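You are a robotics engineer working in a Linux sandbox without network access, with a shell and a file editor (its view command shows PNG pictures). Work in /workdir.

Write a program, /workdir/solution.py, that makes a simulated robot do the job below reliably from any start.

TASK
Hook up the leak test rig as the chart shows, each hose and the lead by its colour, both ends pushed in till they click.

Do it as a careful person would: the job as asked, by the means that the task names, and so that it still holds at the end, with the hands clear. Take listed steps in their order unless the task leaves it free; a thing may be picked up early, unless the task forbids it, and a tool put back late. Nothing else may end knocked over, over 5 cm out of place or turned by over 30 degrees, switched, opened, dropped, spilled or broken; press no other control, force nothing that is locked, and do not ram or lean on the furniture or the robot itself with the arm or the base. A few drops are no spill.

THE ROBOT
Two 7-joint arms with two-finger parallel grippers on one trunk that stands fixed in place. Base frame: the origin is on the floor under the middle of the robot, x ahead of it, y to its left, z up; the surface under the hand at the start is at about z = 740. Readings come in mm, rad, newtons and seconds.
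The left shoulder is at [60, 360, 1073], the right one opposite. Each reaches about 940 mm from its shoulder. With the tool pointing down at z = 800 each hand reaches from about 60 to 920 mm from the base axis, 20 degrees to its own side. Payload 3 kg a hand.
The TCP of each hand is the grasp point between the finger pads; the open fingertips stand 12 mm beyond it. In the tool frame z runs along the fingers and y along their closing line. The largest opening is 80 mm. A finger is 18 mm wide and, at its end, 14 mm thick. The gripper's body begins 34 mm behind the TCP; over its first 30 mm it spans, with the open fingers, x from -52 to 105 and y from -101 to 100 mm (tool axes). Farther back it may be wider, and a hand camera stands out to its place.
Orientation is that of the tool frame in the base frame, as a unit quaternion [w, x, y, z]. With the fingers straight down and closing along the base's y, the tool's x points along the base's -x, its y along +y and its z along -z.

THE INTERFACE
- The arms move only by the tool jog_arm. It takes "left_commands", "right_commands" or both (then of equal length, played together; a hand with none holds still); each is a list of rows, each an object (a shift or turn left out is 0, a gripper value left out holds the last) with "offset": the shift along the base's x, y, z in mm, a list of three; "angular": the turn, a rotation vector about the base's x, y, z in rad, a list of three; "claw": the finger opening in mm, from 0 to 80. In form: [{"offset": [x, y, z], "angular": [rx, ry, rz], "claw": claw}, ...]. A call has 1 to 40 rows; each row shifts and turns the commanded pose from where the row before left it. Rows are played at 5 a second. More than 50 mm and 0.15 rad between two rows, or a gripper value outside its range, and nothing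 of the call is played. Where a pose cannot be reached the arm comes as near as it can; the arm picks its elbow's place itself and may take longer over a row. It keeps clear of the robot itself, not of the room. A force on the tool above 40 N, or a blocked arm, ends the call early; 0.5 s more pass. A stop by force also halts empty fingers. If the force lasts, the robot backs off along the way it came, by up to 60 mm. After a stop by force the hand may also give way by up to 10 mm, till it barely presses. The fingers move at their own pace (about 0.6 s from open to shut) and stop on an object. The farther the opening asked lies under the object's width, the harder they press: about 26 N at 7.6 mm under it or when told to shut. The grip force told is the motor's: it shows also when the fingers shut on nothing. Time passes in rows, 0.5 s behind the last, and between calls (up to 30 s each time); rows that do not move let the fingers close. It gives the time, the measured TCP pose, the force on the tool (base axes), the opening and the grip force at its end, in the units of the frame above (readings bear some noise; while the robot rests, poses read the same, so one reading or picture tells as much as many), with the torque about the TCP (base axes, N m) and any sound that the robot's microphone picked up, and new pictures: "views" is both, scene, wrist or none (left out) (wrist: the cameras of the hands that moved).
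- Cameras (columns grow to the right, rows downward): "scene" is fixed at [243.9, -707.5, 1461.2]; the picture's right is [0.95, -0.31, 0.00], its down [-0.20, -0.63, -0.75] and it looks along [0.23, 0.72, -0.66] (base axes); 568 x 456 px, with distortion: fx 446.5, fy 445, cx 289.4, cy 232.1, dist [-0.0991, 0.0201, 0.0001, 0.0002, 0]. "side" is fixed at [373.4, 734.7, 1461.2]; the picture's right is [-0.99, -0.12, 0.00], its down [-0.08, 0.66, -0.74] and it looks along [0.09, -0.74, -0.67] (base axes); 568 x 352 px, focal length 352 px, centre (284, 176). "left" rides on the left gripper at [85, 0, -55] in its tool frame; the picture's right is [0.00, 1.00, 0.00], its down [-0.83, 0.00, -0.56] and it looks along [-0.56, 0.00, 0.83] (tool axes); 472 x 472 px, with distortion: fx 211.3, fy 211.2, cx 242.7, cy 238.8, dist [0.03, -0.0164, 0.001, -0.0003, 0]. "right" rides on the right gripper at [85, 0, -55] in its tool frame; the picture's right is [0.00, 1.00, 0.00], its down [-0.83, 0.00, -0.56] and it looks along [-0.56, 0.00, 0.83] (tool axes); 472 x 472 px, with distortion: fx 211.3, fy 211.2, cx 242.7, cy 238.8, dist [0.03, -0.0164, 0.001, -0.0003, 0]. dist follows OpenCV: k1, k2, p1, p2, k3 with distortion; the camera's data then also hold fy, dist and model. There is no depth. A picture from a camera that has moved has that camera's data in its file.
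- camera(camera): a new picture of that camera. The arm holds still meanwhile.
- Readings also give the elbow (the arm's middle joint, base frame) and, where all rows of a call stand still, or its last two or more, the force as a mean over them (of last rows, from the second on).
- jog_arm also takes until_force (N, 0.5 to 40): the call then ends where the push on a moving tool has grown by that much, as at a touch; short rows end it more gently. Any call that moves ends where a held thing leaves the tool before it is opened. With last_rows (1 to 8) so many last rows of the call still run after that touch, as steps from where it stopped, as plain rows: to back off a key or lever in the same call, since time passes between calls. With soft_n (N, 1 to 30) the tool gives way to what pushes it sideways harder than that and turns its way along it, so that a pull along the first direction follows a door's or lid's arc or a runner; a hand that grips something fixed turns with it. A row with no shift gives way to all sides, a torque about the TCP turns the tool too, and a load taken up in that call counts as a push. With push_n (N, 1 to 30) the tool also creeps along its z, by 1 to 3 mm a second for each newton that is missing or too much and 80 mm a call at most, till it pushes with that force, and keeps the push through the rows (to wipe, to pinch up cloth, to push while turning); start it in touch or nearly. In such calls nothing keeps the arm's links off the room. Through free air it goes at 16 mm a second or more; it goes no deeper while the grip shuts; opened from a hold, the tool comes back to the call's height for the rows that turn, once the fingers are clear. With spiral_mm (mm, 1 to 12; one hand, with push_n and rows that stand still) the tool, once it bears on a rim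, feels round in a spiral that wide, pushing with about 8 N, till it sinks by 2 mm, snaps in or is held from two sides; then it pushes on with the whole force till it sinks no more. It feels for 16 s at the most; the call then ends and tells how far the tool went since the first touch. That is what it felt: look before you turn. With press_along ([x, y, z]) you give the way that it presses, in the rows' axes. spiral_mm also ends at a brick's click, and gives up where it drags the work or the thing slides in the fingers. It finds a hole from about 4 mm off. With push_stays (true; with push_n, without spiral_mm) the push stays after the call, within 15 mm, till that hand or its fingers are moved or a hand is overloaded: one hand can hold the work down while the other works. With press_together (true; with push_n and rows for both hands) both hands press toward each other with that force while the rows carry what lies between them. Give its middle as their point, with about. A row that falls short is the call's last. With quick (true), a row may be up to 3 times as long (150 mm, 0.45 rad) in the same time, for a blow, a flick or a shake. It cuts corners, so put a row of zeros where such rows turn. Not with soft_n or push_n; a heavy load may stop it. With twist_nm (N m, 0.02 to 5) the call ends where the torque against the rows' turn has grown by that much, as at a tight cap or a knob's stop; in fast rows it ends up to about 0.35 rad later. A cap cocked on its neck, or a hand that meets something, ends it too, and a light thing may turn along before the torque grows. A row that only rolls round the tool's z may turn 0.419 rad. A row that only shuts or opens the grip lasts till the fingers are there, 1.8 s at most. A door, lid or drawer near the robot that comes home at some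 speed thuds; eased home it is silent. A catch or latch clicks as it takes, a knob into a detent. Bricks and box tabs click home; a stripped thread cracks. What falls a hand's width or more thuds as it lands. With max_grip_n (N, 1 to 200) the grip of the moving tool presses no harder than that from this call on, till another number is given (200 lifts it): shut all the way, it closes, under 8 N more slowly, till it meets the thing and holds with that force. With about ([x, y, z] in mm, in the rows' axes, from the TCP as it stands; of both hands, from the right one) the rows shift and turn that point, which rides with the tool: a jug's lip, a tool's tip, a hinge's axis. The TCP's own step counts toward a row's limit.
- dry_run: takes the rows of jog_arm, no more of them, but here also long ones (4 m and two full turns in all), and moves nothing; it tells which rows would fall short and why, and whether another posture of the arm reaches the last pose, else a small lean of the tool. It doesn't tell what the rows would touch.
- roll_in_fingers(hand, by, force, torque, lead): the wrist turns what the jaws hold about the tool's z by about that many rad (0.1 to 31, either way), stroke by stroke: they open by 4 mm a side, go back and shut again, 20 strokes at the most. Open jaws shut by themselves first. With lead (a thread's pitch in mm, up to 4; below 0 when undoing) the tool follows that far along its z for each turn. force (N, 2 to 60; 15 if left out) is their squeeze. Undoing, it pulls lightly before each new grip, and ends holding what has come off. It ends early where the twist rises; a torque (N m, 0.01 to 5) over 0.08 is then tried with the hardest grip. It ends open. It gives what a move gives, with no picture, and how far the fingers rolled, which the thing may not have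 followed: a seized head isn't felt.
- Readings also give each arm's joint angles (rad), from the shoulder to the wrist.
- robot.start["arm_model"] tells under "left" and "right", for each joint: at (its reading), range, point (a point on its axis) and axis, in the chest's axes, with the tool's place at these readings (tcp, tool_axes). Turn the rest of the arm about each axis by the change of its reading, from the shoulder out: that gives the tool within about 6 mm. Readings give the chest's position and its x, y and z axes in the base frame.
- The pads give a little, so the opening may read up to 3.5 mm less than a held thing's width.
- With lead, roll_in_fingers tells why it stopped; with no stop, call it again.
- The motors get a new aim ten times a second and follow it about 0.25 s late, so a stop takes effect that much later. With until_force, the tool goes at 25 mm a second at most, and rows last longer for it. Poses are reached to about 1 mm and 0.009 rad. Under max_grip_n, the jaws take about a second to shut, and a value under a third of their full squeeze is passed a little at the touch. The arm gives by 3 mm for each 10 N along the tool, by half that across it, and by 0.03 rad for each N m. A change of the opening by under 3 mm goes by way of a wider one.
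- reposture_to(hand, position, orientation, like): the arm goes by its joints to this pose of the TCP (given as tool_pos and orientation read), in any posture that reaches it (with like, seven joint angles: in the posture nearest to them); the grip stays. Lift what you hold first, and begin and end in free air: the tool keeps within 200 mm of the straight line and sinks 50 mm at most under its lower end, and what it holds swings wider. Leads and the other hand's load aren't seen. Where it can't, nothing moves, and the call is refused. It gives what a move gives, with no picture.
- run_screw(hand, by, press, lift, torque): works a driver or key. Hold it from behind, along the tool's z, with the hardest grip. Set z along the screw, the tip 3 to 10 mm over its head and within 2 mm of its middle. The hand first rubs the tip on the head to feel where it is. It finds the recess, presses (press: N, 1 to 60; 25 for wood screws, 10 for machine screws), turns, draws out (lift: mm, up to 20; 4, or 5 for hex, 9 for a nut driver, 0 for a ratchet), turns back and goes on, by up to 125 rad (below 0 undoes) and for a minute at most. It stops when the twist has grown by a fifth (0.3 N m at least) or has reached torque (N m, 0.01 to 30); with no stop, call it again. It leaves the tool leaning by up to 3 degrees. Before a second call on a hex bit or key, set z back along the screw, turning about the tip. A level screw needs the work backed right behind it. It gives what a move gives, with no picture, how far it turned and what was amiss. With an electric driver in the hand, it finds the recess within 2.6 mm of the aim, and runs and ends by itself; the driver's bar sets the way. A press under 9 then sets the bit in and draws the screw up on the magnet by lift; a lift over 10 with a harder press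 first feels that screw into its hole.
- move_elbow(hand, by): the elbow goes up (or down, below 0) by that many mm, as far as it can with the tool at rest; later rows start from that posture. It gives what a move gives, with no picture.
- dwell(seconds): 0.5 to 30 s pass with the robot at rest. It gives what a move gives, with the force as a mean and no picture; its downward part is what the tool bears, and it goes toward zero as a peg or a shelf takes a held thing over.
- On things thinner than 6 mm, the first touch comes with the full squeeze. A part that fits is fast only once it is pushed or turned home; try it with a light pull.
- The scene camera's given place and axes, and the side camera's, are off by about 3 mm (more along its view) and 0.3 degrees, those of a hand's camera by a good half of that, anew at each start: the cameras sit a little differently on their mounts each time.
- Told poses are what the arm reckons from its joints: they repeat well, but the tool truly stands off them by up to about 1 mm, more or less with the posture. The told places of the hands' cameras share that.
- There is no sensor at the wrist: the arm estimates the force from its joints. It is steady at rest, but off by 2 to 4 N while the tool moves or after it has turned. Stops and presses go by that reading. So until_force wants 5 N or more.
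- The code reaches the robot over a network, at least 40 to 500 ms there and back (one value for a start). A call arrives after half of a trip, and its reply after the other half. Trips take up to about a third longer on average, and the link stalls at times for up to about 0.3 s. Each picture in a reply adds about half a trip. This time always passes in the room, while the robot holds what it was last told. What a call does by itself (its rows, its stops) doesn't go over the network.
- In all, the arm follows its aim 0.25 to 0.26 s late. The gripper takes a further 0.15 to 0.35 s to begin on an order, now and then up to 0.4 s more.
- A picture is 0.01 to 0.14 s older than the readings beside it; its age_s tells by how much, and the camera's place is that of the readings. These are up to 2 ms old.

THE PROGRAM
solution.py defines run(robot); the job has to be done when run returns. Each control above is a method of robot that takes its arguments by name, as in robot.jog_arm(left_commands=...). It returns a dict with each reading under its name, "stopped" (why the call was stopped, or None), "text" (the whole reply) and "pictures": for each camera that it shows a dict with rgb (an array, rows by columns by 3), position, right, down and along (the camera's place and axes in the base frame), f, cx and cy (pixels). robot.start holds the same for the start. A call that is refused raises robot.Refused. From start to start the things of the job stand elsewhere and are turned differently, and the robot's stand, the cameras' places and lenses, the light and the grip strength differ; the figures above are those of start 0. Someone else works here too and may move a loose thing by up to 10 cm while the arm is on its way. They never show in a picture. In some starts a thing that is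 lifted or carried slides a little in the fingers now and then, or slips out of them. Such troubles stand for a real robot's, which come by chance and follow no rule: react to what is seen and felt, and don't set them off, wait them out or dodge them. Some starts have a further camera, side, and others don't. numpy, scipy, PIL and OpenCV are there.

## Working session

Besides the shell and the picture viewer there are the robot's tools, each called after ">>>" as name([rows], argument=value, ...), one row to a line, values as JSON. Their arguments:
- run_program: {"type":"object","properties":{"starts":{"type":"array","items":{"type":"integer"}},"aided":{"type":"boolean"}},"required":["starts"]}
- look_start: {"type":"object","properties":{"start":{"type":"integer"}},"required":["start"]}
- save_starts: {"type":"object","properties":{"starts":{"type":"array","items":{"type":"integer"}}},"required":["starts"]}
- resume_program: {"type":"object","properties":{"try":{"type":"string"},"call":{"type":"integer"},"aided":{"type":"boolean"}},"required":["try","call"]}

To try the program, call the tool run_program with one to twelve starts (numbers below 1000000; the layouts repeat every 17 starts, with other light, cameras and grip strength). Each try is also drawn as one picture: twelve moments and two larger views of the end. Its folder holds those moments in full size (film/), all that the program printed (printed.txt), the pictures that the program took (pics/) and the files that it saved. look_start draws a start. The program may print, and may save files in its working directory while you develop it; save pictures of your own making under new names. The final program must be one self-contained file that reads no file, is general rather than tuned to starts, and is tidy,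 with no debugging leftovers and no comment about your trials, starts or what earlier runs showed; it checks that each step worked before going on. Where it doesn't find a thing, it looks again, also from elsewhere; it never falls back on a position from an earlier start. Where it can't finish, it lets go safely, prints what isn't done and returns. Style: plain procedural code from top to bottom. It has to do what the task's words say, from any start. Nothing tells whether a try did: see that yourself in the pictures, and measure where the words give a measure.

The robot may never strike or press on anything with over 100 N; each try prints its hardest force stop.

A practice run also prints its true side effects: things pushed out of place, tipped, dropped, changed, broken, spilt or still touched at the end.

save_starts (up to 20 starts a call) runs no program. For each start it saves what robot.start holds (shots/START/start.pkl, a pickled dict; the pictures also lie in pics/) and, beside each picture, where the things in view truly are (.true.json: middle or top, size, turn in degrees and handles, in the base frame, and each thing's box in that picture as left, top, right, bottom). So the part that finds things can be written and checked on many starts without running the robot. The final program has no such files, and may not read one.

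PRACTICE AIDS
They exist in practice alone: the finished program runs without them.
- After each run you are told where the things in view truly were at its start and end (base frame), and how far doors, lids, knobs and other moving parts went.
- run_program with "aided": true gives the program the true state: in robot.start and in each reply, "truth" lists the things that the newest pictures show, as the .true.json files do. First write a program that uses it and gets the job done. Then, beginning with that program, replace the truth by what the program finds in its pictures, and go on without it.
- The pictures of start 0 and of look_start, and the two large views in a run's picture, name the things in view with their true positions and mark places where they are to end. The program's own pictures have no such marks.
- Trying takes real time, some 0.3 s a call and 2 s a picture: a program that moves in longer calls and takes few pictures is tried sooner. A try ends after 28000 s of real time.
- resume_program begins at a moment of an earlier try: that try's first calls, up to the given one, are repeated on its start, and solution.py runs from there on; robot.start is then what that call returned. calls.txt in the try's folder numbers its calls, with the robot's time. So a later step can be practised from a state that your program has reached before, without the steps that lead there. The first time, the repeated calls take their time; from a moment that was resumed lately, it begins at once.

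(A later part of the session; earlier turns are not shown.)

```bash
cd /workdir && cat src/p3_rig.py && cat src/p4_hoses.py
```

```text
# ---------------------------------------------------------------- the rig and its chart

def port_score(picture, centres):
    """How much the picture looks like a port (hole, brass disc, dark rim, panel) at each centre."""
    rings = np.array([(0.0, 1, 0.0, 0.0), (2.0, 4, 0.1, 0.1), (6.3, 12, 0.75, 1.0),
                      (10.3, 12, 0.3, 0.2), (14.5, 12, 1.0, 0.0)])
    counts = rings[:, 1].astype(int)
    radius, _, light, brass = np.repeat(rings, counts, 0).T
    angles = np.concatenate([2 * np.pi * (np.arange(count) + 0.5) / count for count in counts])
    offsets = np.stack([0 * radius, radius * np.cos(angles), radius * np.sin(angles)], -1)
    log = np.log(picture.rgb + 12)
    features = np.dstack([log.mean(2), log[..., :2].mean(2) - log[..., 2], open_view(picture)])
    values = sample(features, project(picture, centres[..., None, :] + offsets))
    score = 0
    for channel, pattern in enumerate((light, brass)):
        seen = values[..., channel] - values[..., channel].mean(-1, keepdims=True)
        pattern = (pattern - pattern.mean()) / np.linalg.norm(pattern - pattern.mean())
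        score = score + seen @ pattern / np.sqrt((seen * seen).sum(-1) + 0.04 ** 2 * len(pattern)) / 2
    return score * (values[..., 2].min(-1) > 0.5)


def best_port(picture, near, along, reach):
    """The best place for a port in a plane through a point, within reach of it, and its score."""
    for steps in (np.arange(-reach, reach + 0.1, 1.0), np.arange(-1, 1.1, 0.2)):
        centres = near + grid(steps, steps).reshape(-1, 2) @ along
        score = port_score(picture, centres)
        near = centres[score.argmax()]
    return near, score.max()


def row_of_ports(pictures):
    """The ports that show in one straight row, from left to right."""
    centres = grid(np.arange(400, 900, 2.5), np.arange(-650, 650, 2.5), [PORT_HEIGHT])[:, :, 0]
    score = np.max([[port_score(picture, part) for part in np.split(centres, 8)] for picture in pictures], 0)
    score = np.concatenate(score)
    found = tuple(peaks(score, 15, 0.35)[:40].T)
    places, weights = centres[found], score[found]
    best = np.zeros(len(places), bool)
    for first in places:
        for second in places:
            if second[1] - first[1] > 200:
                inside = np.abs((places - first)[:, :2] @ unit(heading_of(second - first) + 90)) < 9
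                if weights[inside].sum() > weights[best].sum():
                    best = inside
    places = places[best][:PORTS]
    return places[np.argsort(-places[:, 1])]


def measure_ports(pictures, ports):
    """The ports' places from all pictures that show them well, and the slope of their row."""
    sums, weights, rise, run = np.zeros_like(ports), np.zeros(len(ports)), 0.0, 0.0
    for picture in pictures:
        places, scores = map(np.array, zip(*[best_port(picture, port, np.eye(3)[:2], 7) for port in ports]))
        weight = np.maximum(scores, 0) ** 6 / np.linalg.norm(places - picture.place, axis=1) ** 4 + 1e-20
        sums, weights = sums + weight[:, None] * places, weights + weight
        if (scores > 0.6).any():
            spread = places[scores > 0.6] - places[scores > 0.6].mean(0)
            rise, run = rise + spread[:, 0] @ spread[:, 1], run + spread[:, 1] @ spread[:, 1]
    return sums / weights[:, None], rise / max(run, 1.0)


def set_frame(job, ports, slope):
    """Put the rig's frame on the row of ports, and note the room that the rig takes up."""
    turn = Rotation.from_euler("z", -np.arctan(slope)).as_matrix()
    along = (ports - ports.mean(0)) @ turn[:, 1]
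    origin = ports.mean(0) + turn[:, 1] * (along[0] + along[-1]) / 2 - (0, 0, PORT_HEIGHT)
    job.ports = (ports - origin) @ turn * (0, 1, 0) + (0, 0, PORT_HEIGHT)
    job.origin, job.axes = job.origin + job.axes @ origin, job.axes @ turn
    job.aim = {hand: ((tcp - origin) @ turn, turn.T @ axes) for hand, (tcp, axes) in job.aim.items()}
    y = job.ports[:, 1]
    job.boxes = [((0, y[0] - 39, 0), (80, y[0] + 39, 82)),              # tank: block
                 ((9, y[0] - 30, 0), (70, y[0] + 30, 143)),             # tank: dome
                 ((20, y[0] - 22, 0), (60, y[0] + 22, 157)),            # tank: top
                 ((0, y[1] - 39, 0), (80, y[1] + 39, 140)),             # regulator
                 ((0, y[6] - 30, 0), (140, y[2] + 30, 137)),            # meter
                 ((-2, y[9] - 36, 0), (120, y[7] + 36, 100)),           # chamber
                 ((80, y[9] - 40, 0), (450, y[0] + 40, 200)),           # chart: foot
                 ((160, y[9] - 40, 0), (450, y[0] + 40, 370)),          # chart: top
                 ((260, -1500, 250), (450, 1500, 1000))]                # bins and wall


def find_rig(job):
    """Find the row of ports, looking again from elsewhere till all of them show."""
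    pictures, ports = [], []
    for x, y, z in ((400, 200, 260), (380, 130, 220), (430, 280, 240)):
        for hand in HANDS:
            travel(job, hand, (x, SIDE[hand] * y, z, 180, -15), claw=80)
            pictures.append(take_picture(job, hand))
        ports = row_of_ports(pictures)
        if len(ports) == PORTS:
            break
    else:
        raise Trouble("the ports were not found")
    set_frame(job, *measure_ports(pictures, ports))


def wiring_in(picture):
    """The colours of the chart's ten lines from left to right, as most scans across them give them."""
    votes = Counter()
    across = np.arange(480, -480, -1.5)
    for slope in np.arange(-0.3, 0.31, 0.03):
        points = grid([250.0], across, np.arange(60, 360, 2.0))[0].transpose(1, 0, 2)
        points[..., 2] += slope * across
        tints = tints_at(picture, points, slice(len(COLOURS)))
        for scan in np.where(tints.max(-1) > 0.4, tints.argmax(-1), -1):
            runs = [(colour, len(list(run))) for colour, run in groupby(scan)]
            lines = [COLOURS[colour] if length < 12 else None for colour, length in runs if colour >= 0 and length > 1]
            for first in range(len(lines) - PORTS + 1):
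                if all(lines[first:first + PORTS].count(colour) == 2 for colour in COLOURS):
                    votes[tuple(lines[first:first + PORTS])] += 1
    (best, most), (_, next_most) = (votes.most_common(2) + [(None, 0)] * 2)[:2]
    return best if most >= 5 and most > 2 * next_most else None


def read_chart(job):
    """Note each colour's inner and outer port, and the side to which its hose belongs."""
    for x, y, z in ((-20, 0, 340), (20, 90, 330), (20, -90, 330), (-70, 0, 330)):
        travel(job, "left", (x, y, z, 180, -45))
        wiring = wiring_in(find_tints(take_picture(job, "left"), 41))
        if wiring:
            break
    else:
        raise Trouble("the chart could not be read")
    for colour in COLOURS:
        inner, outer = sorted((port for port in range(PORTS) if wiring[port] == colour),
                              key=lambda port: abs(job.ports[port, 1]))
        job.hoses[colour] = SimpleNamespace(colour=colour, ports=(inner, outer), side=np.sign(inner - outer),
                                            ends=[], line=None, pulls=[0, 0], misses=[])


# ---------------------------------------------------------------- finding the hoses

def coupling_score(picture, colour, poses):
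    """How much the picture looks like a coupling of a colour at each pose (x, y, z, heading of the pin)."""
    own, brass = COLOURS.index(colour), COLOURS.index("yellow")
    parts = [(own, 1.0, grid(np.linspace(-12, 12, 7), (-6, -2, 2, 6))),          # body
             (own, -0.5, grid(np.linspace(-12, 12, 4), (-13.5, 13.5))),           # beside it
             (own, -0.3, grid((17.5,), (-8, -6, 6, 8))),                          # before it
             (own, -0.3, grid((-17.5,), (-7, -3, 3, 7))),                         # ferrule
             (brass, 0.3, grid((18, 21, 23), (-1, 1))),                           # pin
             (own, 0.25, grid((-28, -32, -36, -40), (0,))),                       # hose
             (own, -0.25, grid((35, 39, 43), (0,)))]                              # beyond the pin
    offsets = [offsets.reshape(-1, 2) for _, _, offsets in parts]
    weights = np.concatenate([np.tile(np.eye(2)[int(channel != own)] * weight / len(part), (len(part), 1))
                              for (channel, weight, _), part in zip(parts, offsets)])
    tints = tints_at(picture, beside(poses, np.vstack(offsets)), [own, brass])
    return (tints * weights).sum((-1, -2))


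def beside(poses, offsets):
    """The points that lie so far ahead and to the left of each pose (x, y, z, heading, ...)."""
    poses = np.asarray(poses, float)[..., None, :]
    flat = poses[..., :2] + offsets[:, :1] * unit(poses[..., 3]) + offsets[:, 1:] * unit(poses[..., 3] + 90)
    return np.concatenate([flat, np.broadcast_to(poses[..., 2:3], flat[..., :1].shape)], -1)


def fit_coupling(picture, colour, near, reach, swing):
    """The coupling's best pose within reach mm and swing degrees of a pose, and its score."""
    for shifts, turns in ((np.arange(-reach, reach + 0.1, 2), np.arange(-swing, swing + 0.1, 10)),
                          (np.arange(-3, 3.1, 0.5), np.arange(-10, 11, 2))):
        poses = near + grid(shifts, shifts, [0], turns).reshape(-1, 4)
        score = coupling_score(picture, colour, poses)
        near = poses[score.argmax()]
    near = np.average(poses, 0, np.exp((score - score.max()) / 0.02))
    return np.array([*near[:3], wrap(near[3])]), score.max()


def nearest_view(pictures, points):
    """For each point, the number of the nearest picture that has it in open view."""
    return np.argmin([np.linalg.norm(points - picture.place, axis=-1) + 5000 * (1 - tints_at(picture, points, -1))
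                      for picture in pictures], 0)


def find_bench(job, pictures):
    """The bench's front, left and right edges: the first sharp and lasting steps in colour."""
    def edge(points, way):
        picture = pictures[np.bincount(nearest_view(pictures, points[len(points) // 2])).argmax()]
        level = np.percentile(np.log(sample(picture.rgb, project(picture, points)) + 5), 70, 1)
        level = ndimage.median_filter(level, (31, 1), mode="nearest")
        steps = np.flatnonzero(np.abs(level[6:] - level[:-6]).max(1) > 0.2)
        return points[steps[0] + 4 if len(steps) else -1, 0, way]

    front = edge(grid(np.arange(-60, -450, -1.0), np.arange(-150, 150, 5), [0])[:, :, 0], 0)
    left, right = (edge(grid(np.arange(front + 30, -40, 4), side * np.arange(400, 800.0), [0])[:, :, 0]
                        .transpose(1, 0, 2), 1) for side in (1, -1))
    job.bench = SimpleNamespace(front=front, left=left, right=right)


def bench_map(job, pictures):
    """The bench seen from above: each cell's place, and its share of each colour."""
    cells = grid(np.arange(job.bench.front + 3, 160, CELL), np.arange(job.bench.right + 3, job.bench.left - 3, CELL),
                 [4.0])[:, :, 0]
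    view = nearest_view(pictures, cells)
    tints = np.zeros((*cells.shape[:2], len(COLOURS)), np.float32)
    for number, picture in enumerate(pictures):
        tints[view == number] = tints_at(picture, cells[view == number], slice(len(COLOURS)))
    tints[(cells[..., 0] > 6) & (np.abs(cells[..., 1]) < job.ports[0, 1] + 130)] = 0
    return cells, tints


def loose_couplings(pictures, cells, tint, colour, count, plugs):
    """The poses of up to count couplings of a colour that lie on the bench."""
    blobs = cv2.GaussianBlur(cv2.erode(tint, np.ones((4, 4))), (0, 0), 2.5)
    fits = []
    for cell in peaks(blobs, 9, 0.15)[:7]:
        near = np.array([*cells[tuple(cell)][:2], RADIUS + 1, 0])
        if all(np.linalg.norm(near[:2] - plug) > 35 for plug in plugs):
            fits.append(fit_coupling(pictures[nearest_view(pictures, near[None, :3])[0]], colour, near, 6, 175))
    found = []
    for pose, score in sorted(fits, key=lambda fit: -fit[1]):
        if score > SURE and all(np.linalg.norm(pose[:2] - other[:2]) > 17 for other in found):
            found.append(pose)
    return found[:count]


def trace_hose(cells, tint, start, end=None):
    """The way along a colour from one place to another, or else to where the colour ends."""
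    number = np.arange(tint.size).reshape(tint.shape)
    cost = 1 + 30 * (1 - np.minimum(cv2.GaussianBlur(tint, (0, 0), 0.8) / 0.55, 1)) ** 2 + 2 * (1 - tint)
    pairs = [(number[1:], number[:-1], 1), (number[:, 1:], number[:, :-1], 1),
             (number[1:, 1:], number[:-1, :-1], 1.41), (number[1:, :-1], number[:-1, 1:], 1.41)]
    first, second = (np.concatenate([pair[k].ravel() for pair in pairs]) for k in (0, 1))
    length = np.concatenate([np.full(pair[0].size, pair[2] * CELL / 2) for pair in pairs])
    graph = coo_matrix((length * (cost.flat[first] + cost.flat[second]), (first, second)), (tint.size, tint.size))
    places = cells[..., :2].reshape(-1, 2)
    total, before = dijkstra(graph, False, np.linalg.norm(places - start, axis=1).argmin(), True)
    if end is None:
        way = [np.argmax(total * (total < 5 * HOSE) * (tint.ravel() > 0.6))]
    else:
        way = [np.linalg.norm(places - end, axis=1).argmin()]
    while before[way[-1]] >= 0:
        way.append(before[way[-1]])
    smooth = ndimage.gaussian_filter1d(places[way[::-1]], 2.5, axis=0, mode="nearest")
    return np.vstack([start, smooth, places[way[0]]])


def resample(points):
    """Points one link apart along a line."""
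    along = np.concatenate([[0], np.cumsum(np.linalg.norm(np.diff(points, axis=0), axis=1))])
    marks = np.linspace(0, along[-1], max(int(round(along[-1] / LINK)), 2) + 1)
    return np.stack([np.interp(marks, along, points[:, k]) for k in (0, 1)], 1)


def seen_on_bench(pictures, point):
    """Where on the bench map a point above the bench shows."""
    place = pictures[nearest_view(pictures, point[None])[0]].place
    return (place + (point - place) * (place[2] - 4) / (place[2] - point[2]))[:2]


def find_hose(job, hose, pictures, cells, tint):
    """Note a hose's loose couplings and its line from end to end. Tells whether all of it was seen.

    End 0 is for the inner port and end 1 for the outer one. An end is None if it is plugged in or not seen.
    """
    plugged = [port in job.plugged for port in hose.ports]
    plugs = [job.ports[port] for port in hose.ports if port in job.plugged]
    loose = loose_couplings(pictures, cells, tint, hose.colour, 2 - len(plugs),
                            [seen_on_bench(pictures, plug - (BODY / 2, 0, 0)) for plug in plugs])
    loose.sort(key=lambda pose: hose.side * pose[1])
    tails = [pose[:2] for pose in loose] + [seen_on_bench(pictures, plug - (BODY + FERRULE, 0, 0)) for plug in plugs]
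    hose.ends, hose.line = [None, None], None
    if not tails:
        return False
    way = hose.line = resample(trace_hose(cells, tint, *tails))
    for pose, stub in zip(loose, (way[:5], way[:-6:-1])):
        if unit(pose[3]) @ (stub[-1] - stub[0]) > 0:
            pose[3] = wrap(pose[3] + 180)
    hose.ends = (loose + [None, None])[:2]
    starts_at_outer_end = plugged[0] == bool(loose) if any(plugged) else hose.side * (way[0, 1] - way[-1, 1]) > 0
    if starts_at_outer_end and len(loose) < 2 and not all(plugged):
        hose.ends, hose.line = hose.ends[::-1], hose.line[::-1]
    return len(tails) == 2


def look_pose(hand, y=410.0, x=-134.0):
    """A pose from which a hand looks down on the bench; as given, the one where it waits while idle."""
    return np.array([x, y * SIDE[hand], HIGH, 180, 4])


def go_to_look(job, hand, *place):
    pose = look_pose(hand, *place)
    if np.abs(where(job, hand, 180) - pose).max() > 5:
        take_posture(job, hand, pose)
    if job.reading[hand + "_finger_gap"] < 70:
        set_fingers(job, hand, 80)


def survey(job, hand):
    """Find all hoses anew, looking again from elsewhere if an end does not show. The given hand moves first."""
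    other = HANDS[hand == "left"]
    for middle, outer, x in ((0, 410, -134), (90, 330, -100), (-70, 480, -150)):
        pictures = []
        for looker, y in ((hand, middle), (hand, outer), (other, outer)):
            go_to_look(job, looker, y, x)
            pictures.append(find_tints(take_picture(job, looker), 51))
        if job.bench is None:
            find_bench(job, pictures)
        check_plugs(job, pictures)
        cells, tints = bench_map(job, pictures)
        if all([find_hose(job, job.hoses[colour], pictures, cells, tints[..., k]) for k, colour in enumerate(COLOURS)]):
            break
    for looker in HANDS:
        go_to_look(job, looker)


def check_plugs(job, pictures):
    """Strike off the ports whose couplings no longer sit in them."""
    for hose in job.hoses.values():
        for port in job.plugged & set(hose.ports):
            seat = np.array([-BODY / 2, *job.ports[port, 1:], 0])
            pose, score = fit_coupling(pictures[nearest_view(pictures, seat[None, :3])[0]], hose.colour, seat, 14, 0)
            if score < 0.35:
                job.plugged.discard(port)
```

```bash
cd /workdir && cat lib.py t12.py t16.py && echo ------- && cat t11.py && echo ------ && cat vl.py vp.py && ls runs | tail -30; nproc
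```

```text
# dev: load the program parts into one namespace
import glob,pickle,sys
src=''.join(open(f).read() for f in sorted(glob.glob('/workdir/src/p[0-9]*.py')))
exec(compile(src,'prog','exec'),globals())
from show import sheet
from tr import truth
from PIL import Image
from vl import *
import copy
START=pickle.load(open('shots/0/start.pkl','rb'))
def job_of(s,start=START):
    job=SimpleNamespace(robot=SimpleNamespace(start=start),reading=start,origin=s['origin'],axes=s['axes'],ports=s['ports'],boxes=s['boxes'],bench=s['bench'],hoses=copy.deepcopy(s['hoses']),plugged=set(s['plugged']))
    return job
def track(job,hand,q,way):
    q=q[None];Q=[q[0]]
    for p in between(way,15,4):
        q=step_to(job,hand,step_to(job,hand,q,p),p);Q.append(q[0])
    return np.array(Q)
if __name__=='__main__':
    np.set_printoptions(precision=2,suppress=True,linewidth=150)
    print(np.array(START['arm_model']['right']['range']).T)
    for run,n in(('011_start46',10),('011_start44',1),('011_start44',0),('011_start44',8),('011_start44',13)):
        LOG,PICS=load(run);s=LOG[n];job=job_of(s);p=s['plan']
        Q=track(job,p.hand,p.angles,[*way_down(job,p.pose),*p.carry])
        print(run,n,p.hand,'look',plan_posture(job,p.hand,[look_pose(p.hand)])[0],plan_posture(job,p.hand,[look_pose(p.hand,640)])[0]);print(Q[::4]);print(Q.max(0),Q.min(0))
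from vl import *
import time
def transitions(pat):
    T=[]
    for f in sorted(f for f in glob.glob(f'runs/{pat}/log.pkl') if f[5:8]>='011'):
        LOG,_=pickle.load(open(f,'rb'));txt=open(f.replace('.pkl','.txt')).read().split('\n#')
        for n,(a,b) in enumerate(zip(LOG,LOG[1:])):
            p=a['plan']
            if p is None or p.kind=='plug' or '!! Looking' in txt[n] or n>=len(LOG)-2: continue
            h0,h1=a['hoses'][p.hose.colour],b['hoses'][p.hose.colour]
            if h1.line is None or abs(len(h0.line)-len(h1.line))>5: continue
            l0,l1=line_from(h0,p.end),line_from(h1,p.end)
            T.append(dict(name=f'{f[9:16]} {n} {h0.colour[:3]} {p.kind[:4]}{p.index}',l0=l0,l1=l1,index=p.index,kind=p.kind,mv=(p.carry[-1]-p.carry[0])[[0,1,3]],pl=h0.ports[1-p.end] in a['plugged'],colour=h0.colour))
    return T
N=12
def nodes_of(line): return np.interp(np.linspace(0,len(line)-1,N+1),np.arange(len(line)),line@(1,1j))
def rod(line,index,moves,kind,plugged,K=3000,Wc=3,lift=100,mem=0.5,steps=8,its=3,rel=1):
    start=nodes_of(line);length=np.abs(np.diff(start));angles=np.unwrap(np.angle(np.diff(start)))
    at=index*N/(len(line)-1);first=min(int(at),N-1)
    held=[round(at)] if kind=='rake' else [first,first+1]
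    middle=line[index]@(1,1j)
    bend=np.diff(np.eye(N+2)[2:],axis=0);rest=mem*np.diff(angles)
    state=np.tile(np.r_[start[0].real,start[0].imag,angles],(len(moves),1))
    chain=np.tile(start,(len(moves),1));below=np.tri(N+1,N,-1)
    load=np.r_[Wc,np.ones(N-1),Wc]
    for step in range(1,steps+1+rel):
        before=chain;goal=chain.copy();fixed=np.zeros(N+1);grip=load
        if plugged: fixed[-2:]=5;goal[:,-2:]=start[-2:]
        if step<=steps:
            x,y,turn=share_of(moves,step/steps).T[...,None]
            goal[:,held]=middle+x+1j*y+(start[held]-middle)*np.exp(1j*np.radians(turn));fixed[held]=50
            if kind!='rake': grip=load*np.clip(np.abs(np.arange(N+1)-at)*40/lift-.5,0.02,1)
        for it in range(its):
            links=length*np.exp(1j*state[:,2:])
            J=np.concatenate([np.broadcast_to([1,1j],(len(moves),N+1,2)),1j*below*links[:,None]],2)
            w=fixed+grip/(np.abs(chain-before)+(1 if it else 10))
            A=J.conj().transpose(0,2,1)*w[:,None]
            state=state+np.linalg.solve((A@J).real+K*bend.T@bend,(A@(goal-chain)[...,None]).real-K*((state@bend.T-rest)@bend)[...,None])[...,0]
            chain=state[:,:1]+1j*state[:,1:2]+(length*np.exp(1j*state[:,2:]))@below.T
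    return chain
def err(T,f):
    E=[]
    for t in T:
        c=f(t);g=nodes_of(t['l1'])
        E.append((np.abs(c-g).mean(),abs(c[0]-g[0]),abs(wrap(np.degrees(np.angle(c[0]-c[1])-np.angle(g[0]-g[1]))))))
    return np.array(E)
if __name__=='__main__':
    T=transitions('0*');print(len(T));np.set_printoptions(precision=1,suppress=True)
    show=lambda n,E:print(n,np.median(E,0),E.mean(0))
    for sub in('black','other'):
        S=[t for t in T if (t['colour']=='black')==(sub=='black')];print(sub,len(S))
        show('ftl',err(S,lambda t:nodes_of(dragged(t['l0'],t['index'],t['mv'][None])[0])))
        for K in(100,300,1000,3000):
          for mem in(0,.5,1):
            show(f'K{K} mem{mem}',err(S,lambda t:rod(t['l0'],t['index'],t['mv'][None],t['kind'],t['pl'],K=K,mem=mem)[0]))
-------
# offline rollout of the planner with its own hose model
from t8 import *
import lib
def describe(p):
    return f'{p.hose.colour[:3]}{p.end}:{p.kind[:4]}{p.index}{p.hand[0].upper()}'
def drawl(job,plan=None):
    im=np.full((180,660,3),255,np.uint8);px=lambda p:(int(330-p[1]/2),int(25-p[0]/2))
    for lo,hi in job.boxes[:6]: cv2.rectangle(im,px(lo),px(hi),(170,170,170),-1)
    cv2.line(im,px((-283,640)),px((-283,-650)),(120,120,120))
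    for h in job.hoses.values():
        if h.line is None: continue
        cv2.polylines(im,[np.array([px(p) for p in h.line])],False,RGB[h.colour],2)
        for e in h.ends:
            if e is not None: cv2.line(im,px(e[:2]-10*unit(e[3])),px(e[:2]+12*unit(e[3])),RGB[h.colour],6)
    if plan: cv2.polylines(im,[np.array([px(p) for p in plan.carry])],False,(255,0,255),1);cv2.circle(im,px(plan.pose),5,(255,0,255))
    return im
if __name__=='__main__':
  ims=[]
  for s,d in D.items():
    job=full(d);P=[find_tints(p,51) for p in d['survey']]
    find_bench(job,P);cells,tints=bench_map(job,P)
    [find_hose(job,h,P,cells,tints[...,k]) for k,h in enumerate(job.hoses.values())]
    o=f'{s}:';t=time.time();ims.append(drawl(job))
    for n in range(25):
        p=next_plan(job)
        if p is None: o+=' NONE';break
        o+=' '+describe(p)
        if p.kind=='plug': break
        h=p.hose;h.pulls[p.end]+=1
        mv=(p.carry[-1]-p.carry[0])[[0,1,3]]
        l=dragged(line_from(h,p.end),p.index,mv[None])[0];h.line=l[::-1] if p.end else l
        h.ends=[first_ends(h.line[None])[0],first_ends(h.line[None,::-1])[0]]
    print(o,round((time.time()-t)/(n+1),1));ims.append(drawl(job))
  sheet(ims,'v/a.png',4,.75)
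------
# python vl.py RUN first last : state diagrams
from lib import *
RGB=dict(yellow=(220,180,0),red=(220,0,0),blue=(0,60,255),green=(0,160,0),black=(0,0,0))
def load(run):
    LOG,PICS=pickle.load(open(glob.glob(f'runs/{run}/log.pkl')[0],'rb'));return LOG,PICS
def pic(PICS,k):
    import copy
    p=copy.copy(PICS[k]);p.rgb=cv2.imdecode(p.rgb,1).astype(np.float32);return p
def drawl(s,n=None,k=3.0):
    im=np.full((int(345/k),int(1320/k),3),255,np.uint8);px=lambda p:(int((660-p[1])/k*8),int((45-p[0])/k*8))
    for lo,hi in s['boxes'][:6]: cv2.rectangle(im,px(lo),px(hi),(190,190,190),-1,8,3)
    b=s['bench']
    if b: cv2.polylines(im,[np.array([px(p) for p in((50,b.left),(b.front,b.left),(b.front,b.right),(50,b.right))])],False,(150,150,150),1,8,3)
    for h in s['hoses'].values():
        for p in h.ports:
            y=s['ports'][p][1];cv2.line(im,px((-28 if p in s['plugged'] else 6,y)),px((14,y)),RGB[h.colour],3,8,3)
        if h.line is None: continue
        cv2.polylines(im,[np.array([px(p) for p in h.line])],False,RGB[h.colour],1,cv2.LINE_AA,3)
        for i,e in enumerate(h.ends):
            if e is not None:
                cv2.line(im,px(e[:2]-10*unit(e[3])),px(e[:2]+10*unit(e[3])),RGB[h.colour],4,cv2.LINE_AA,3)
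                if i==0: cv2.circle(im,px(e),12,(255,255,255),-1,8,3)
    p=s['plan'];t=str(n)
    if p:
        cv2.polylines(im,[np.array([px(q) for q in p.carry])],False,(255,0,255),1,cv2.LINE_AA,3);cv2.circle(im,px(p.pose),40,(255,0,255),1,cv2.LINE_AA,3)
        t+=f' {p.hose.colour[:3]}{p.end} {p.kind[:4]}{p.index}'
    cv2.putText(im,t,(2,11),0,0.4,(0,0,0),1,cv2.LINE_AA);im[-1]=0;im[:,-1]=0
    return im
if __name__=='__main__':
    LOG,PICS=load(sys.argv[1]);a,b=(list(map(int,sys.argv[2:4]))+[0,999])[:2] if len(sys.argv)>3 else (0,999)
    ims=[drawl(s,n) for n,s in enumerate(LOG) if a<=n<=b]
    sheet(ims,'v/a.png',3)
# python vp.py RUN step [offsets..] : pictures round a step (offset -3..-1 survey before it, 0.. taken in it)
from vl import *
LOG,PICS=load(sys.argv[1]);n=LOG[int(sys.argv[2])]['npic']
offs=list(map(int,sys.argv[3:])) or [-3,-2,-1]
sheet([pic(PICS,n+o).rgb.astype(np.uint8)[::-1,::-1].copy() for o in offs],'v/b.png',3)
007_start17
007_start18
007_start19
007_start20
007_start21
007_start22
007_start23
007_start24
007_start25
008_start8
009_start26
010_start27
010_start28
010_start29
010_start30
010_start31
010_start32
010_start33
010_start35
010_start37
010_start38
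010_start41
010_start42
011_start43
011_start44
011_start46
012_start44
013_start25
013_start42
013_start8
2
```

```bash
cd /workdir && cat t8.py t4.py t18.py t19.py t21.py t22.py 2>/dev/null | head -220; cat runs/011_start43/log.txt | grep '^#' 
```

```text
from t6 import *
st=pickle.load(open('shots/0/start.pkl','rb'))
print(st['arm_model']['right']['range'][6])
def full(d,origin=None):
    job=mkjob(d); job.robot=SimpleNamespace(start=st); job.reading=st
    job.aim={};job.origin=np.array(origin if origin is not None else d['origin'],float);job.axes=np.eye(3) if origin is not None else d['axes']
    o,a=job.origin,job.axes
    set_frame(job,d['ports'],0.0); job.origin,job.axes=o,a
    return job
if __name__=='__main__':
  for origin in ((509,87,740),(709,-113,740)):
    job=full(D[27],origin)
    for head,lean in ((90,35),(90,0),(-90,0),(-90,35),(180,-25),(0,40)):
        o=f'{origin[0]} h{head} l{lean}: '
        t=time.time()
        for X in (-250,-150,-40):
            for Y in range(550,-351,-100):
                ok=plan_posture(job,'left',[(-120,Y,240,head,lean),(X,Y,110,head,lean),(X,Y,14,head,lean)]) is not None
                w=job.origin+[X,Y,14]-210*tool_axes([0,0,0,head,lean])[:,2]-[60,360,1073]
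                o+='%3d%s'%(np.linalg.norm(w)/10,'+' if ok else '.')
            o+=' |'
        print(o,round((time.time()-t)/30,2))
from lib import *
D={}
for f in sorted(glob.glob('runs/010_*/data.pkl')):
    s=int(f.split('start')[1].split('/')[0]); D[s]=pickle.load(open(f,'rb'))
    for p in D[s]['survey']+[D[s]['chart']]: p.rgb=p.rgb.astype(np.float32)
if __name__=='__main__':
  G=grid(np.arange(40,-400,-2.),np.arange(860,-860,-2.),[4.])[:,:,0]
  ims=[]
  for s,d in D.items():
    best=np.full(G.shape[:2],1e9);im=np.zeros(G.shape,np.float32)
    for p in d['survey']:
        px=project(p,G);v=sample(open_view(p),px)>0.99
        dist=np.where(v,np.linalg.norm(G-p.place,axis=-1),1e9)
        m=dist<best; im[m]=sample(p.rgb,px)[m]; best=np.minimum(best,dist)
    im=im.astype(np.uint8).copy()
    for y in range(-800,801,100): cv2.line(im,((860-y)//2,0),((860-y)//2,5),(255,0,0))
    for x in range(0,-400,-100): cv2.line(im,(0,(40-x)//2),(8,(40-x)//2),(255,0,0))
    cv2.putText(im,str(s),(20,20),0,.6,(255,0,255),2)
    ims.append(im)
  sheet(ims,'v/a.png',2)
from t15 import *
sv=lambda h,q:np.linalg.svd(arm_chain(job,h,q[None])[2],compute_uv=False)[0,-1]
import time
LOG,PICS=load('011_start46');job=job_of(LOG[0])
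for h in job.hoses.values(): h.line=None;h.ends=[None,None]
def row(colour,end,heads,Ys):
  hose=job.hoses[colour];hose.line=np.zeros((20,2))+999
  for head in heads:
    o=f'{colour}{end} h{head:4d}: '
    for X in(-245,-200,-160,-120):
        for Y in Ys:
            p=plan_plug(job,hose,end,np.array([X,Y,8.5,head]));o+=p.hand[0] if p else '.'
        o+=' | '
    print(o,flush=True)
for org in((509,-63,740),(509,-113,740),(509,86,740)):
    job.origin=np.array(org,float);print(org);t=time.time()
    org[1]<0 and row('red',1,(-110,-85,-60,-20),range(-200,-520,-60))
    org[1]>0 and row('yellow',1,(110,85,60,20),range(200,520,60))
    print(time.time()-t)
from t12 import *
np.set_printoptions(precision=2,suppress=True,linewidth=190)
def terms(job,hand,angles):
    low, high = np.array(job.robot.start["arm_model"][hand]["range"]).T
    tcp, axes, jacobian, places = arm_chain(job, hand, angles)
    shoulder, elbow, wrist = places[:, 0], places[:, 3], places[:, 4]
    forearm = np.stack([elbow, (elbow + wrist) / 2, wrist], 1)
    corners = tcp[:, None] + np.array([(0, 100, -60), (0, -100, -60), (110, 0, -70)]) @ axes.transpose(0, 2, 1)
    folded = 2.84 + 0.15 * (np.abs(angles[:, 4]) < 0.6)
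    return dict(lim=np.minimum(angles - low, high - angles).min(1) + 0.06,fold=2 * (folded - angles[:, 3]),corner=(np.linalg.norm((corners - shoulder[:, None])[..., :2], axis=2).min(1) - 125) / 200,
      sing=4 * np.linalg.svd(jacobian, compute_uv=False)[:, -1] - 0.1,low=(elbow[:, 2] - shoulder[:, 2] - 30) / 300,inw=(SIDE[hand] * (elbow[:, 1] - shoulder[:, 1]) + 300) / 300,rig=(distance_to_rig(job, forearm).min(1) - 75) / 100)
def why(job,hand,way):
    way=np.array(way,float);q=postures_at(job,hand,way[0])
    for pose in between(way[[0,*range(len(way))]],25,7):
        b=q;q=step_to(job,hand,step_to(job,hand,q,pose),pose);T=terms(job,hand,q)
        tcp,axes,_,_=arm_chain(job,hand,q)
        T['miss']=1.-(np.linalg.norm(tcp - pose[:3], axis=1) + 100 * np.abs(axes - tool_axes(pose)).max((1, 2)) > 2);T['rush']=1.-(np.abs(q-b).max(1)>.45)
        ok=np.min(list(T.values()),0)>LEAST_EASE
        if (~ok).any(): print(pose.round(),ok.sum(),{k:int((v<=LEAST_EASE).sum()) for k,v in T.items() if (v<=LEAST_EASE).any()},q[~ok][0] if ok.sum()<30 else '')
        q=q[ok]
        if not len(q): return
    print('OK',len(q))
def plugway(job,port,c):
    seated=seated_pose(job,port);grasp=grasp_of(np.array(c),seated[4])
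    lifted, before = at_height(grasp, CARRY) - (0, 0, 0, 0, 15 * (grasp[0] < -120)), np.array([STAND_OFF, *seated[1:]])
    over = at_height(before, CARRY) - (4, 0, 0, 0, 15)
    return [*way_down(grasp),lifted,over,before,seated+(6,0,0,0,0),*way_out(seated)]
if __name__=='__main__':
    LOG,PICS=load('011_start46');job=job_of(LOG[0])
    why(job,'right',plugway(job,9,(-160,-380,8,-60)))
    why(job,'right',plugway(job,9,(-160,-500,8,-60)))
    why(job,'right',plugway(job,9,(-160,-500,8,-60))[-5:])
from t19 import *
def core(job,port,c,lean,d1,d2,so=-66):
    seated=seated_pose(job,port);seated[4]=lean;grasp=grasp_of(np.array(c),seated[4])
    lifted, before = at_height(grasp, CARRY) - (0, 0, 0, 0, d1), np.array([so, *seated[1:]])
    over = at_height(before, CARRY) - (4, 0, 0, 0, d2)
    return [grasp,lifted,over,before,seated+(6,0,0,0,0)]
def stat(job,hand,path):
    first = postures_at(job, hand, path[0])
    last, ease = follow(job, hand, first, path)
    first, last, ease = first[ease > 0], last[ease > 0], ease[ease > 0]
    if not len(first): return '.'
    d=np.array([follow(job, hand, first, [path[0], *way])[1] for way in ways_up(path[0])]).max(0)>0
    u=np.array([follow(job, hand, last, [path[-1], *way])[1] for way in ways_up(path[-1])]).max(0)>0
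    return '#' if (d&u).any() else 'u' if d.any() else 'd' if u.any() else 'x'
if __name__=='__main__':
  LOG,PICS=load('011_start46');job=job_of(LOG[0])
  for org,port,hand,s,V in(((509,-63,740),9,'right',-1,[(35,0,0,-66),(20,0,0,-66),(20,0,0,-52),(20,10,10,-52)]),((509,86,740),0,'left',1,[(43,0,0,-66),(43,0,0,-52),(43,20,20,-52),(43,35,35,-52)])):
    job.origin=np.array(org,float)
    for v in V:
      o=f'{port} {v}: '
      for head in(85,55):
        for X in(-200,-160,-120):
            o+=''.join(stat(job,hand,core(job,port,(X,s*Y,8,s*head),*v)) for Y in(260,320,380,440,500))+' '
        o+='| '
      print(o,flush=True)
from t21 import *
LOG,PICS=load('011_start46');job=job_of(LOG[0])
for org,port,hand,s,V in(((509,-63,740),9,'right',-1,[(20,0,0,-52),(20,10,10,-52)]),((509,86,740),0,'left',1,[(43,20,20,-52),(43,35,35,-52)])):
    job.origin=np.array(org,float)
    L=[]
    for v in V:
        for c in((-200,380,85),(-160,380,85),(-160,500,85),(-120,440,55),(-120,440,85),(-120,500,55)):
            path=core(job,port,(c[0],s*c[1],8,s*c[2]),*v);last,e=follow(job,hand,postures_at(job,hand,path[0]),path);L.append(last[e>0])
    L=np.vstack(L);L=L[np.unique((L/.3).round(),axis=0,return_index=True)[1]];L=L[np.argsort(L[:,6])];print(L[::max(1,len(L)//8)]);p=path[-1]
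    for x in(-70,-20):
      for dy in(0,-130,130):
        o=f'x{x} dy{dy:4d} '
        for h,l in((0,5),(0,33),(0,50),(60,15),(-60,15)):
            e=follow(job,hand,L,[p,p+(-16,0,50,0,0),(x,p[1]+dy,215,h,l)])[1];o+=f' h{h}l{l}:{(e>0).mean():.2f}'
        print(o)
#0 t=15 yellow1 coupling0 left [-201.0, 244.0, 12.0, 84.0, 0.0] -> [-177.0, 519.0, 44.0, 84.0, 0.0]
#1 t=46 blue1 coupling0 left [-133.0, 216.0, 12.0, 75.0, 0.0] -> [-117.0, 541.0, 44.0, 75.0, 0.0]
#2 t=78 green1 coupling0 right [-201.0, -341.0, 12.0, -93.0, 0.0] -> [-177.0, -516.0, 44.0, -93.0, 0.0]
#3 t=108 blue1 coupling0 left [-142.0, 382.0, 12.0, 84.0, 0.0] -> [-117.0, 557.0, 44.0, 84.0, 0.0]
#4 t=137 green1 coupling0 right [-185.0, -338.0, 12.0, -87.0, 0.0] -> [-177.0, -513.0, 44.0, -87.0, 0.0]
#5 t=167 blue1 coupling0 left [-139.0, 414.0, 12.0, 88.0, 0.0] -> [-117.0, 539.0, 44.0, 88.0, 0.0]
#6 t=196 green1 coupling0 right [-176.0, -397.0, 12.0, 88.0, 0.0] -> [-177.0, -522.0, 44.0, 88.0, 0.0]
#7 t=226 blue1 coupling0 left [-125.0, 419.0, 12.0, 87.0, 0.0] -> [-117.0, 544.0, 44.0, 87.0, 0.0]
#8 t=255 green1 coupling0 right [-174.0, -396.0, 15.0, 89.0, 35.0] -> [-177.0, -521.0, 47.0, 89.0, 35.0]
#9 t=282 black1 rake5 right [-37.0, -92.0, 15.0, -180.0, -24.0] -> [-122.0, -92.0, 15.0, -180.0, -24.0]
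#10 t=310 black1 pinch13 right [-113.0, -12.0, 12.0, -109.0, 0.0] -> [-217.0, -512.0, 44.0, -109.0, 0.0]
#11 t=350 green0 coupling0 left [-143.0, -80.0, 12.0, 92.0, 0.0] -> [-237.0, -55.0, 44.0, 92.0, 0.0]
#12 t=378 black1 pinch7 right [-211.0, -492.0, 12.0, 42.0, 0.0] -> [-77.0, -542.0, 44.0, -28.0, 0.0]
#13 t=412 black0 pinch29 right [-132.0, -433.0, 12.0, 115.0, 0.0] -> [-137.0, -283.0, 44.0, 115.0, 0.0]
#14 t=441 black1 coupling0 right [-68.0, -344.0, 15.0, 61.0, 35.0] -> [-118.0, -519.0, 47.0, 61.0, 35.0]
#15 t=471 blue0 pinch39 left [-155.0, 163.0, 12.0, -92.0, 0.0] -> [-157.0, 313.0, 44.0, -92.0, 0.0]
#16 t=500 black0 pinch35 right [-207.0, -343.0, 12.0, 61.0, 0.0] -> [-77.0, -368.0, 44.0, 61.0, 0.0]
#17 t=529 black0 pinch27 right [-91.0, -300.0, 12.0, 156.0, 0.0] -> [-177.0, -350.0, 44.0, 156.0, 0.0]
#18 t=557 black0 pinch17 right [-209.0, -271.0, 12.0, -97.0, 0.0] -> [-117.0, -196.0, 44.0, -97.0, 0.0]
#19 t=587 black0 coupling0 right [-123.0, -29.0, 12.0, -83.0, 0.0] -> [-237.0, -104.0, 44.0, -83.0, 0.0]
#20 t=618 black0 plug0 left [-252.0, -81.0, 15.0, 131.0, 35.0] -> [-66.0, -103.0, 58.0, 0.0, 35.0]
#21 t=659 blue0 plug0 right [-128.0, -102.0, 15.0, -67.0, 35.0] -> [-66.0, 89.0, 58.0, 0.0, 35.0]
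#22 t=695 yellow0 pinch5 right [-227.0, 92.0, 12.0, -82.0, 0.0] -> [-137.0, 17.0, 44.0, -82.0, 0.0]
#23 t=723 yellow0 plug0 right [-131.0, -25.0, 15.0, -82.0, 35.0] -> [-66.0, 42.0, 58.0, 0.0, 35.0]
#24 t=761 red0 plug0 left [-195.0, 22.0, 15.0, 99.0, 35.0] -> [-66.0, -7.0, 58.0, 0.0, 35.0]
#25 t=800 green0 plug0 left [-203.0, -35.0, 15.0, 106.0, 35.0] -> [-66.0, -54.0, 58.0, 0.0, 35.0]
#26 t=841 yellow1 plug0 left [-204.0, 415.0, 15.0, 86.0, 43.0] -> [-66.0, 313.0, 58.0, 0.0, 43.0]
#27 t=878 red1 pinch31 right [-133.0, -106.0, 12.0, -129.0, 0.0] -> [-157.0, -56.0, 44.0, -129.0, 0.0]
#28 t=898 red1 pinch5 right [-110.0, -359.0, 12.0, -45.0, 0.0] -> [-197.0, -309.0, 44.0, -55.0, 0.0]
#29 t=928 red1 pinch27 right [-191.0, -103.0, 12.0, -120.0, 0.0] -> [-197.0, -53.0, 44.0, -120.0, 0.0]
#30 t=954 red1 pinch21 right [-231.0, -105.0, 12.0, -93.0, 0.0] -> [-197.0, -80.0, 44.0, -93.0, 0.0]
#31 t=981 red1 pinch13 right [-247.0, -141.0, 12.0, 94.0, 0.0] -> [-117.0, -191.0, 44.0, 94.0, 0.0]
#32 t=1011 red1 plug0 right [-246.0, -331.0, 15.0, -89.0, 35.0] -> [-66.0, -313.0, 58.0, 0.0, 35.0]
#33 t=1048 green1 plug0 right [-225.0, -425.0, 15.0, -117.0, 35.0] -> [-66.0, -262.0, 58.0, 0.0, 35.0]
#34 t=1084 black1 plug0 right [-96.0, -328.0, 15.0, 15.0, 35.0] -> [-66.0, -210.0, 58.0, 0.0, 35.0]
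#35 t=1120 blue1 plug0 left [-146.0, 393.0, 15.0, 58.0, 35.0] -> [-66.0, 198.0, 58.0, 0.0, 35.0]
```

```bash
cd /workdir && python vl.py 011_start43 0 35
```

```text
(no output)
```

View /workdir/v/a.png

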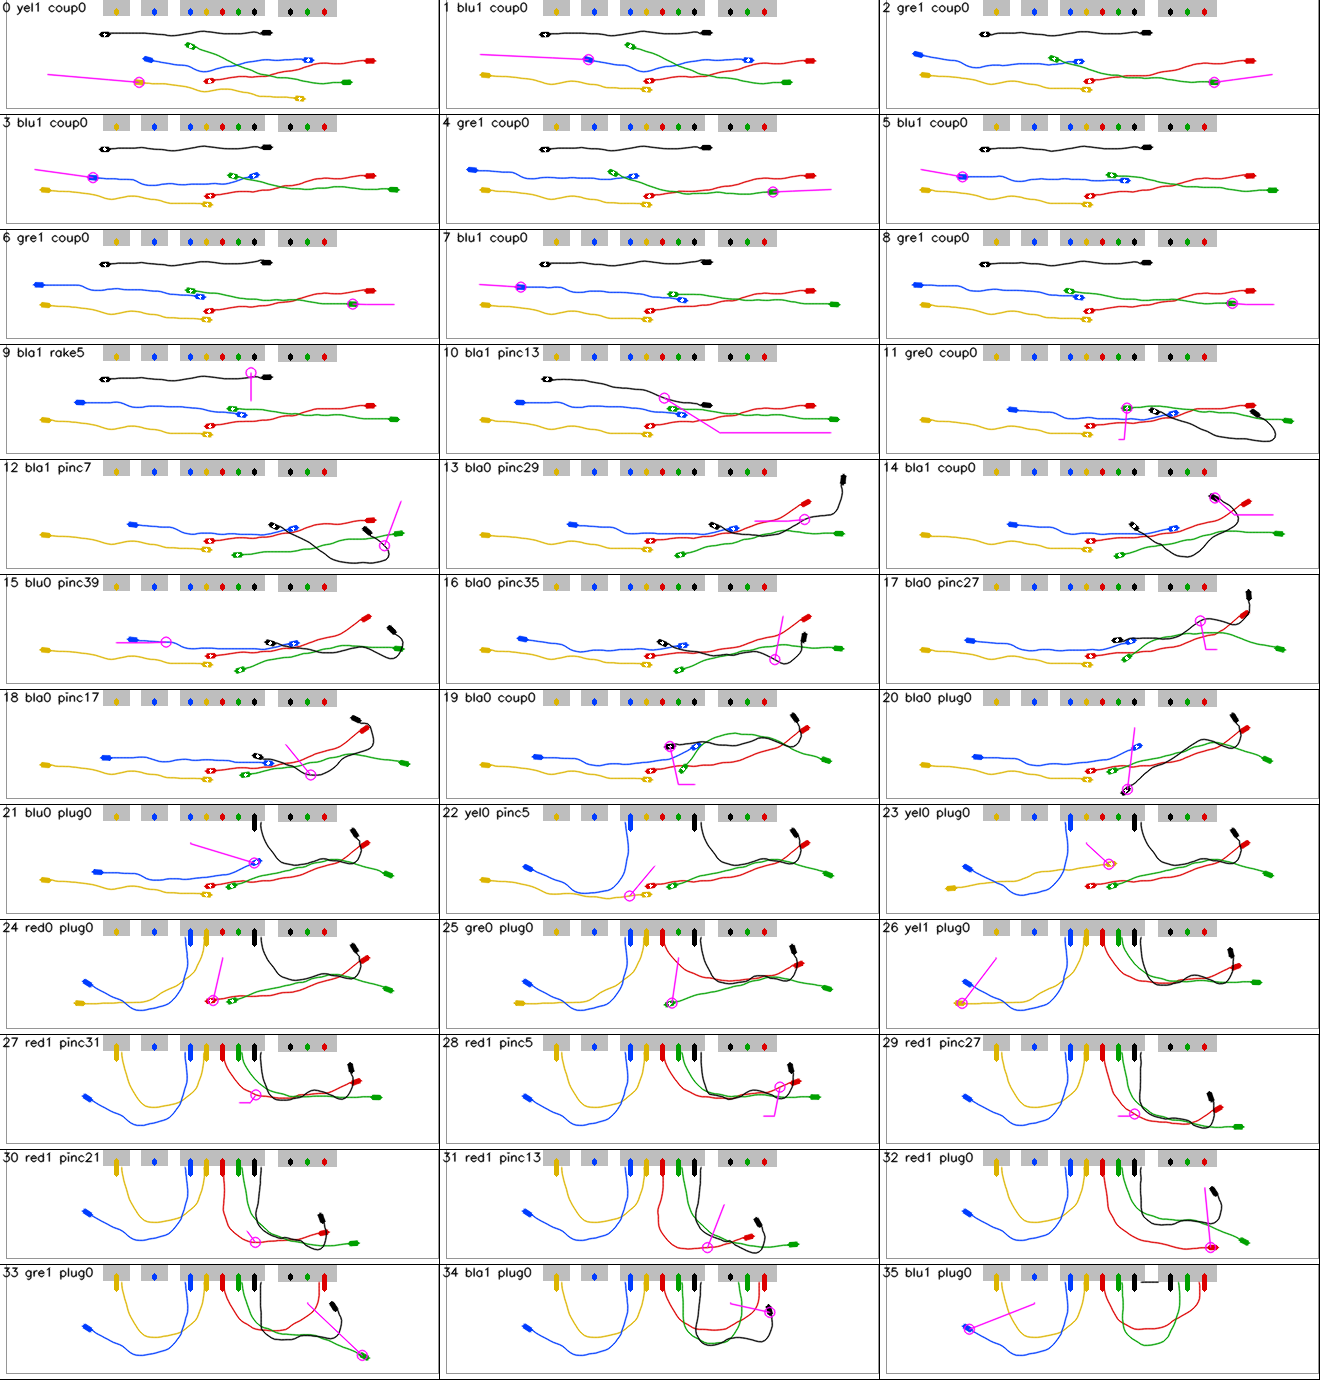

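```bash
cd /workdir && cat t6.py | head -40 && python t4.py && cat show.py
```

```text
from t4 import *
import time
W=('yellow','blue','blue','yellow','red','green','black','black','green','red')
def mkjob(d):
    job=SimpleNamespace(origin=d['origin'],axes=d['axes'],ports=d['ports'],plugged=set(),hoses={})
    for colour in COLOURS:
        inner, outer = sorted((port for port in range(PORTS) if W[port] == colour),key=lambda port: abs(job.ports[port, 1]))
        job.hoses[colour] = SimpleNamespace(colour=colour, ports=(inner, outer), side=np.sign(inner - outer),ends=[], line=None, pulls=[0,0],misses=[])
    return job
RGB=dict(yellow=(230,200,0),red=(255,0,0),blue=(0,80,255),green=(0,180,0),black=(0,0,0))
def draw(job,cells,tints):
    im=np.full(cells.shape,255.)
    for k,c in enumerate(COLOURS): im=im*(1-.6*tints[...,k:k+1])+.6*tints[...,k:k+1]*RGB[c]
    im=im.astype(np.uint8)
    px=lambda p:tuple(int(round(v)) for v in ((p[:2]-cells[0,0,:2])/CELL)[::-1])
    for h in job.hoses.values():
        if h.line is not None:
            for p in h.line: cv2.circle(im,px(p),0,(255,0,255),-1)
        for k,e in enumerate(h.ends):
            if e is not None: cv2.line(im,px(e),px(e[:2]+30*unit(e[3])),(255,0,255) if k else (0,255,255),2)
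    return np.ascontiguousarray(im[::-1,::-1])
if __name__=='__main__':
  ims=[];E=[]
  for s,d in D.items():
    t=time.time();w=wiring_in(find_tints(d['chart'],41));t1=time.time()
    job=mkjob(d);P=[find_tints(p,51) for p in d['survey']]
    find_bench(job,P);cells,tints=bench_map(job,P)
    ok=[find_hose(job,h,P,cells,tints[...,k]) for k,h in enumerate(job.hoses.values())]
    err=[];sc=[]
    for T in truth(s%17):
        if T['name'].split()[-1] in('coupling','plug'):
            c=(np.array(T['centre'])-d['origin'])@d['axes'];h=job.hoses[T['name'].split()[0]]
            err.append(min([np.linalg.norm(e[:2]+3*unit(e[3])-c[:2]) for e in h.ends if e is not None]+[999]))
    sc=[coupling_score(P[nearest_view(P,e[None,:3])[0]],h.colour,e) for h in job.hoses.values() for e in h.ends if e is not None]
    print(s,w==W,round(t1-t,1),round(time.time()-t1,1),list(map(int,vars(job.bench).values())),all(ok),[len(h.line) for h in job.hoses.values()],'err',np.round(np.median(err),1),np.round(max(err),1),'score',np.round(min(sc),2),np.round(np.median(sc),2))
    ims.append(draw(job,cells,tints)[60:])
  sheet(ims,'v/a.png',2,1.3)
import pickle,sys,numpy as np,cv2
from PIL import Image
def flip(p,cam):
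    return np.ascontiguousarray(p['rgb'][::-1,::-1] if cam in('left','right') else p['rgb'])
def sheet(ims,out,cols=3,scale=1):
    ims=[cv2.resize(i,None,fx=scale,fy=scale,interpolation=cv2.INTER_CUBIC) if scale!=1 else i for i in ims]
    H=max(i.shape[0] for i in ims);W=max(i.shape[1] for i in ims)
    ims=[np.pad(i,((0,H-i.shape[0]),(0,W-i.shape[1]),(0,0))) for i in ims]
    while len(ims)%cols: ims.append(np.zeros_like(ims[0]))
    Image.fromarray(np.vstack([np.hstack(ims[i:i+cols]) for i in range(0,len(ims),cols)])).save(out)
```

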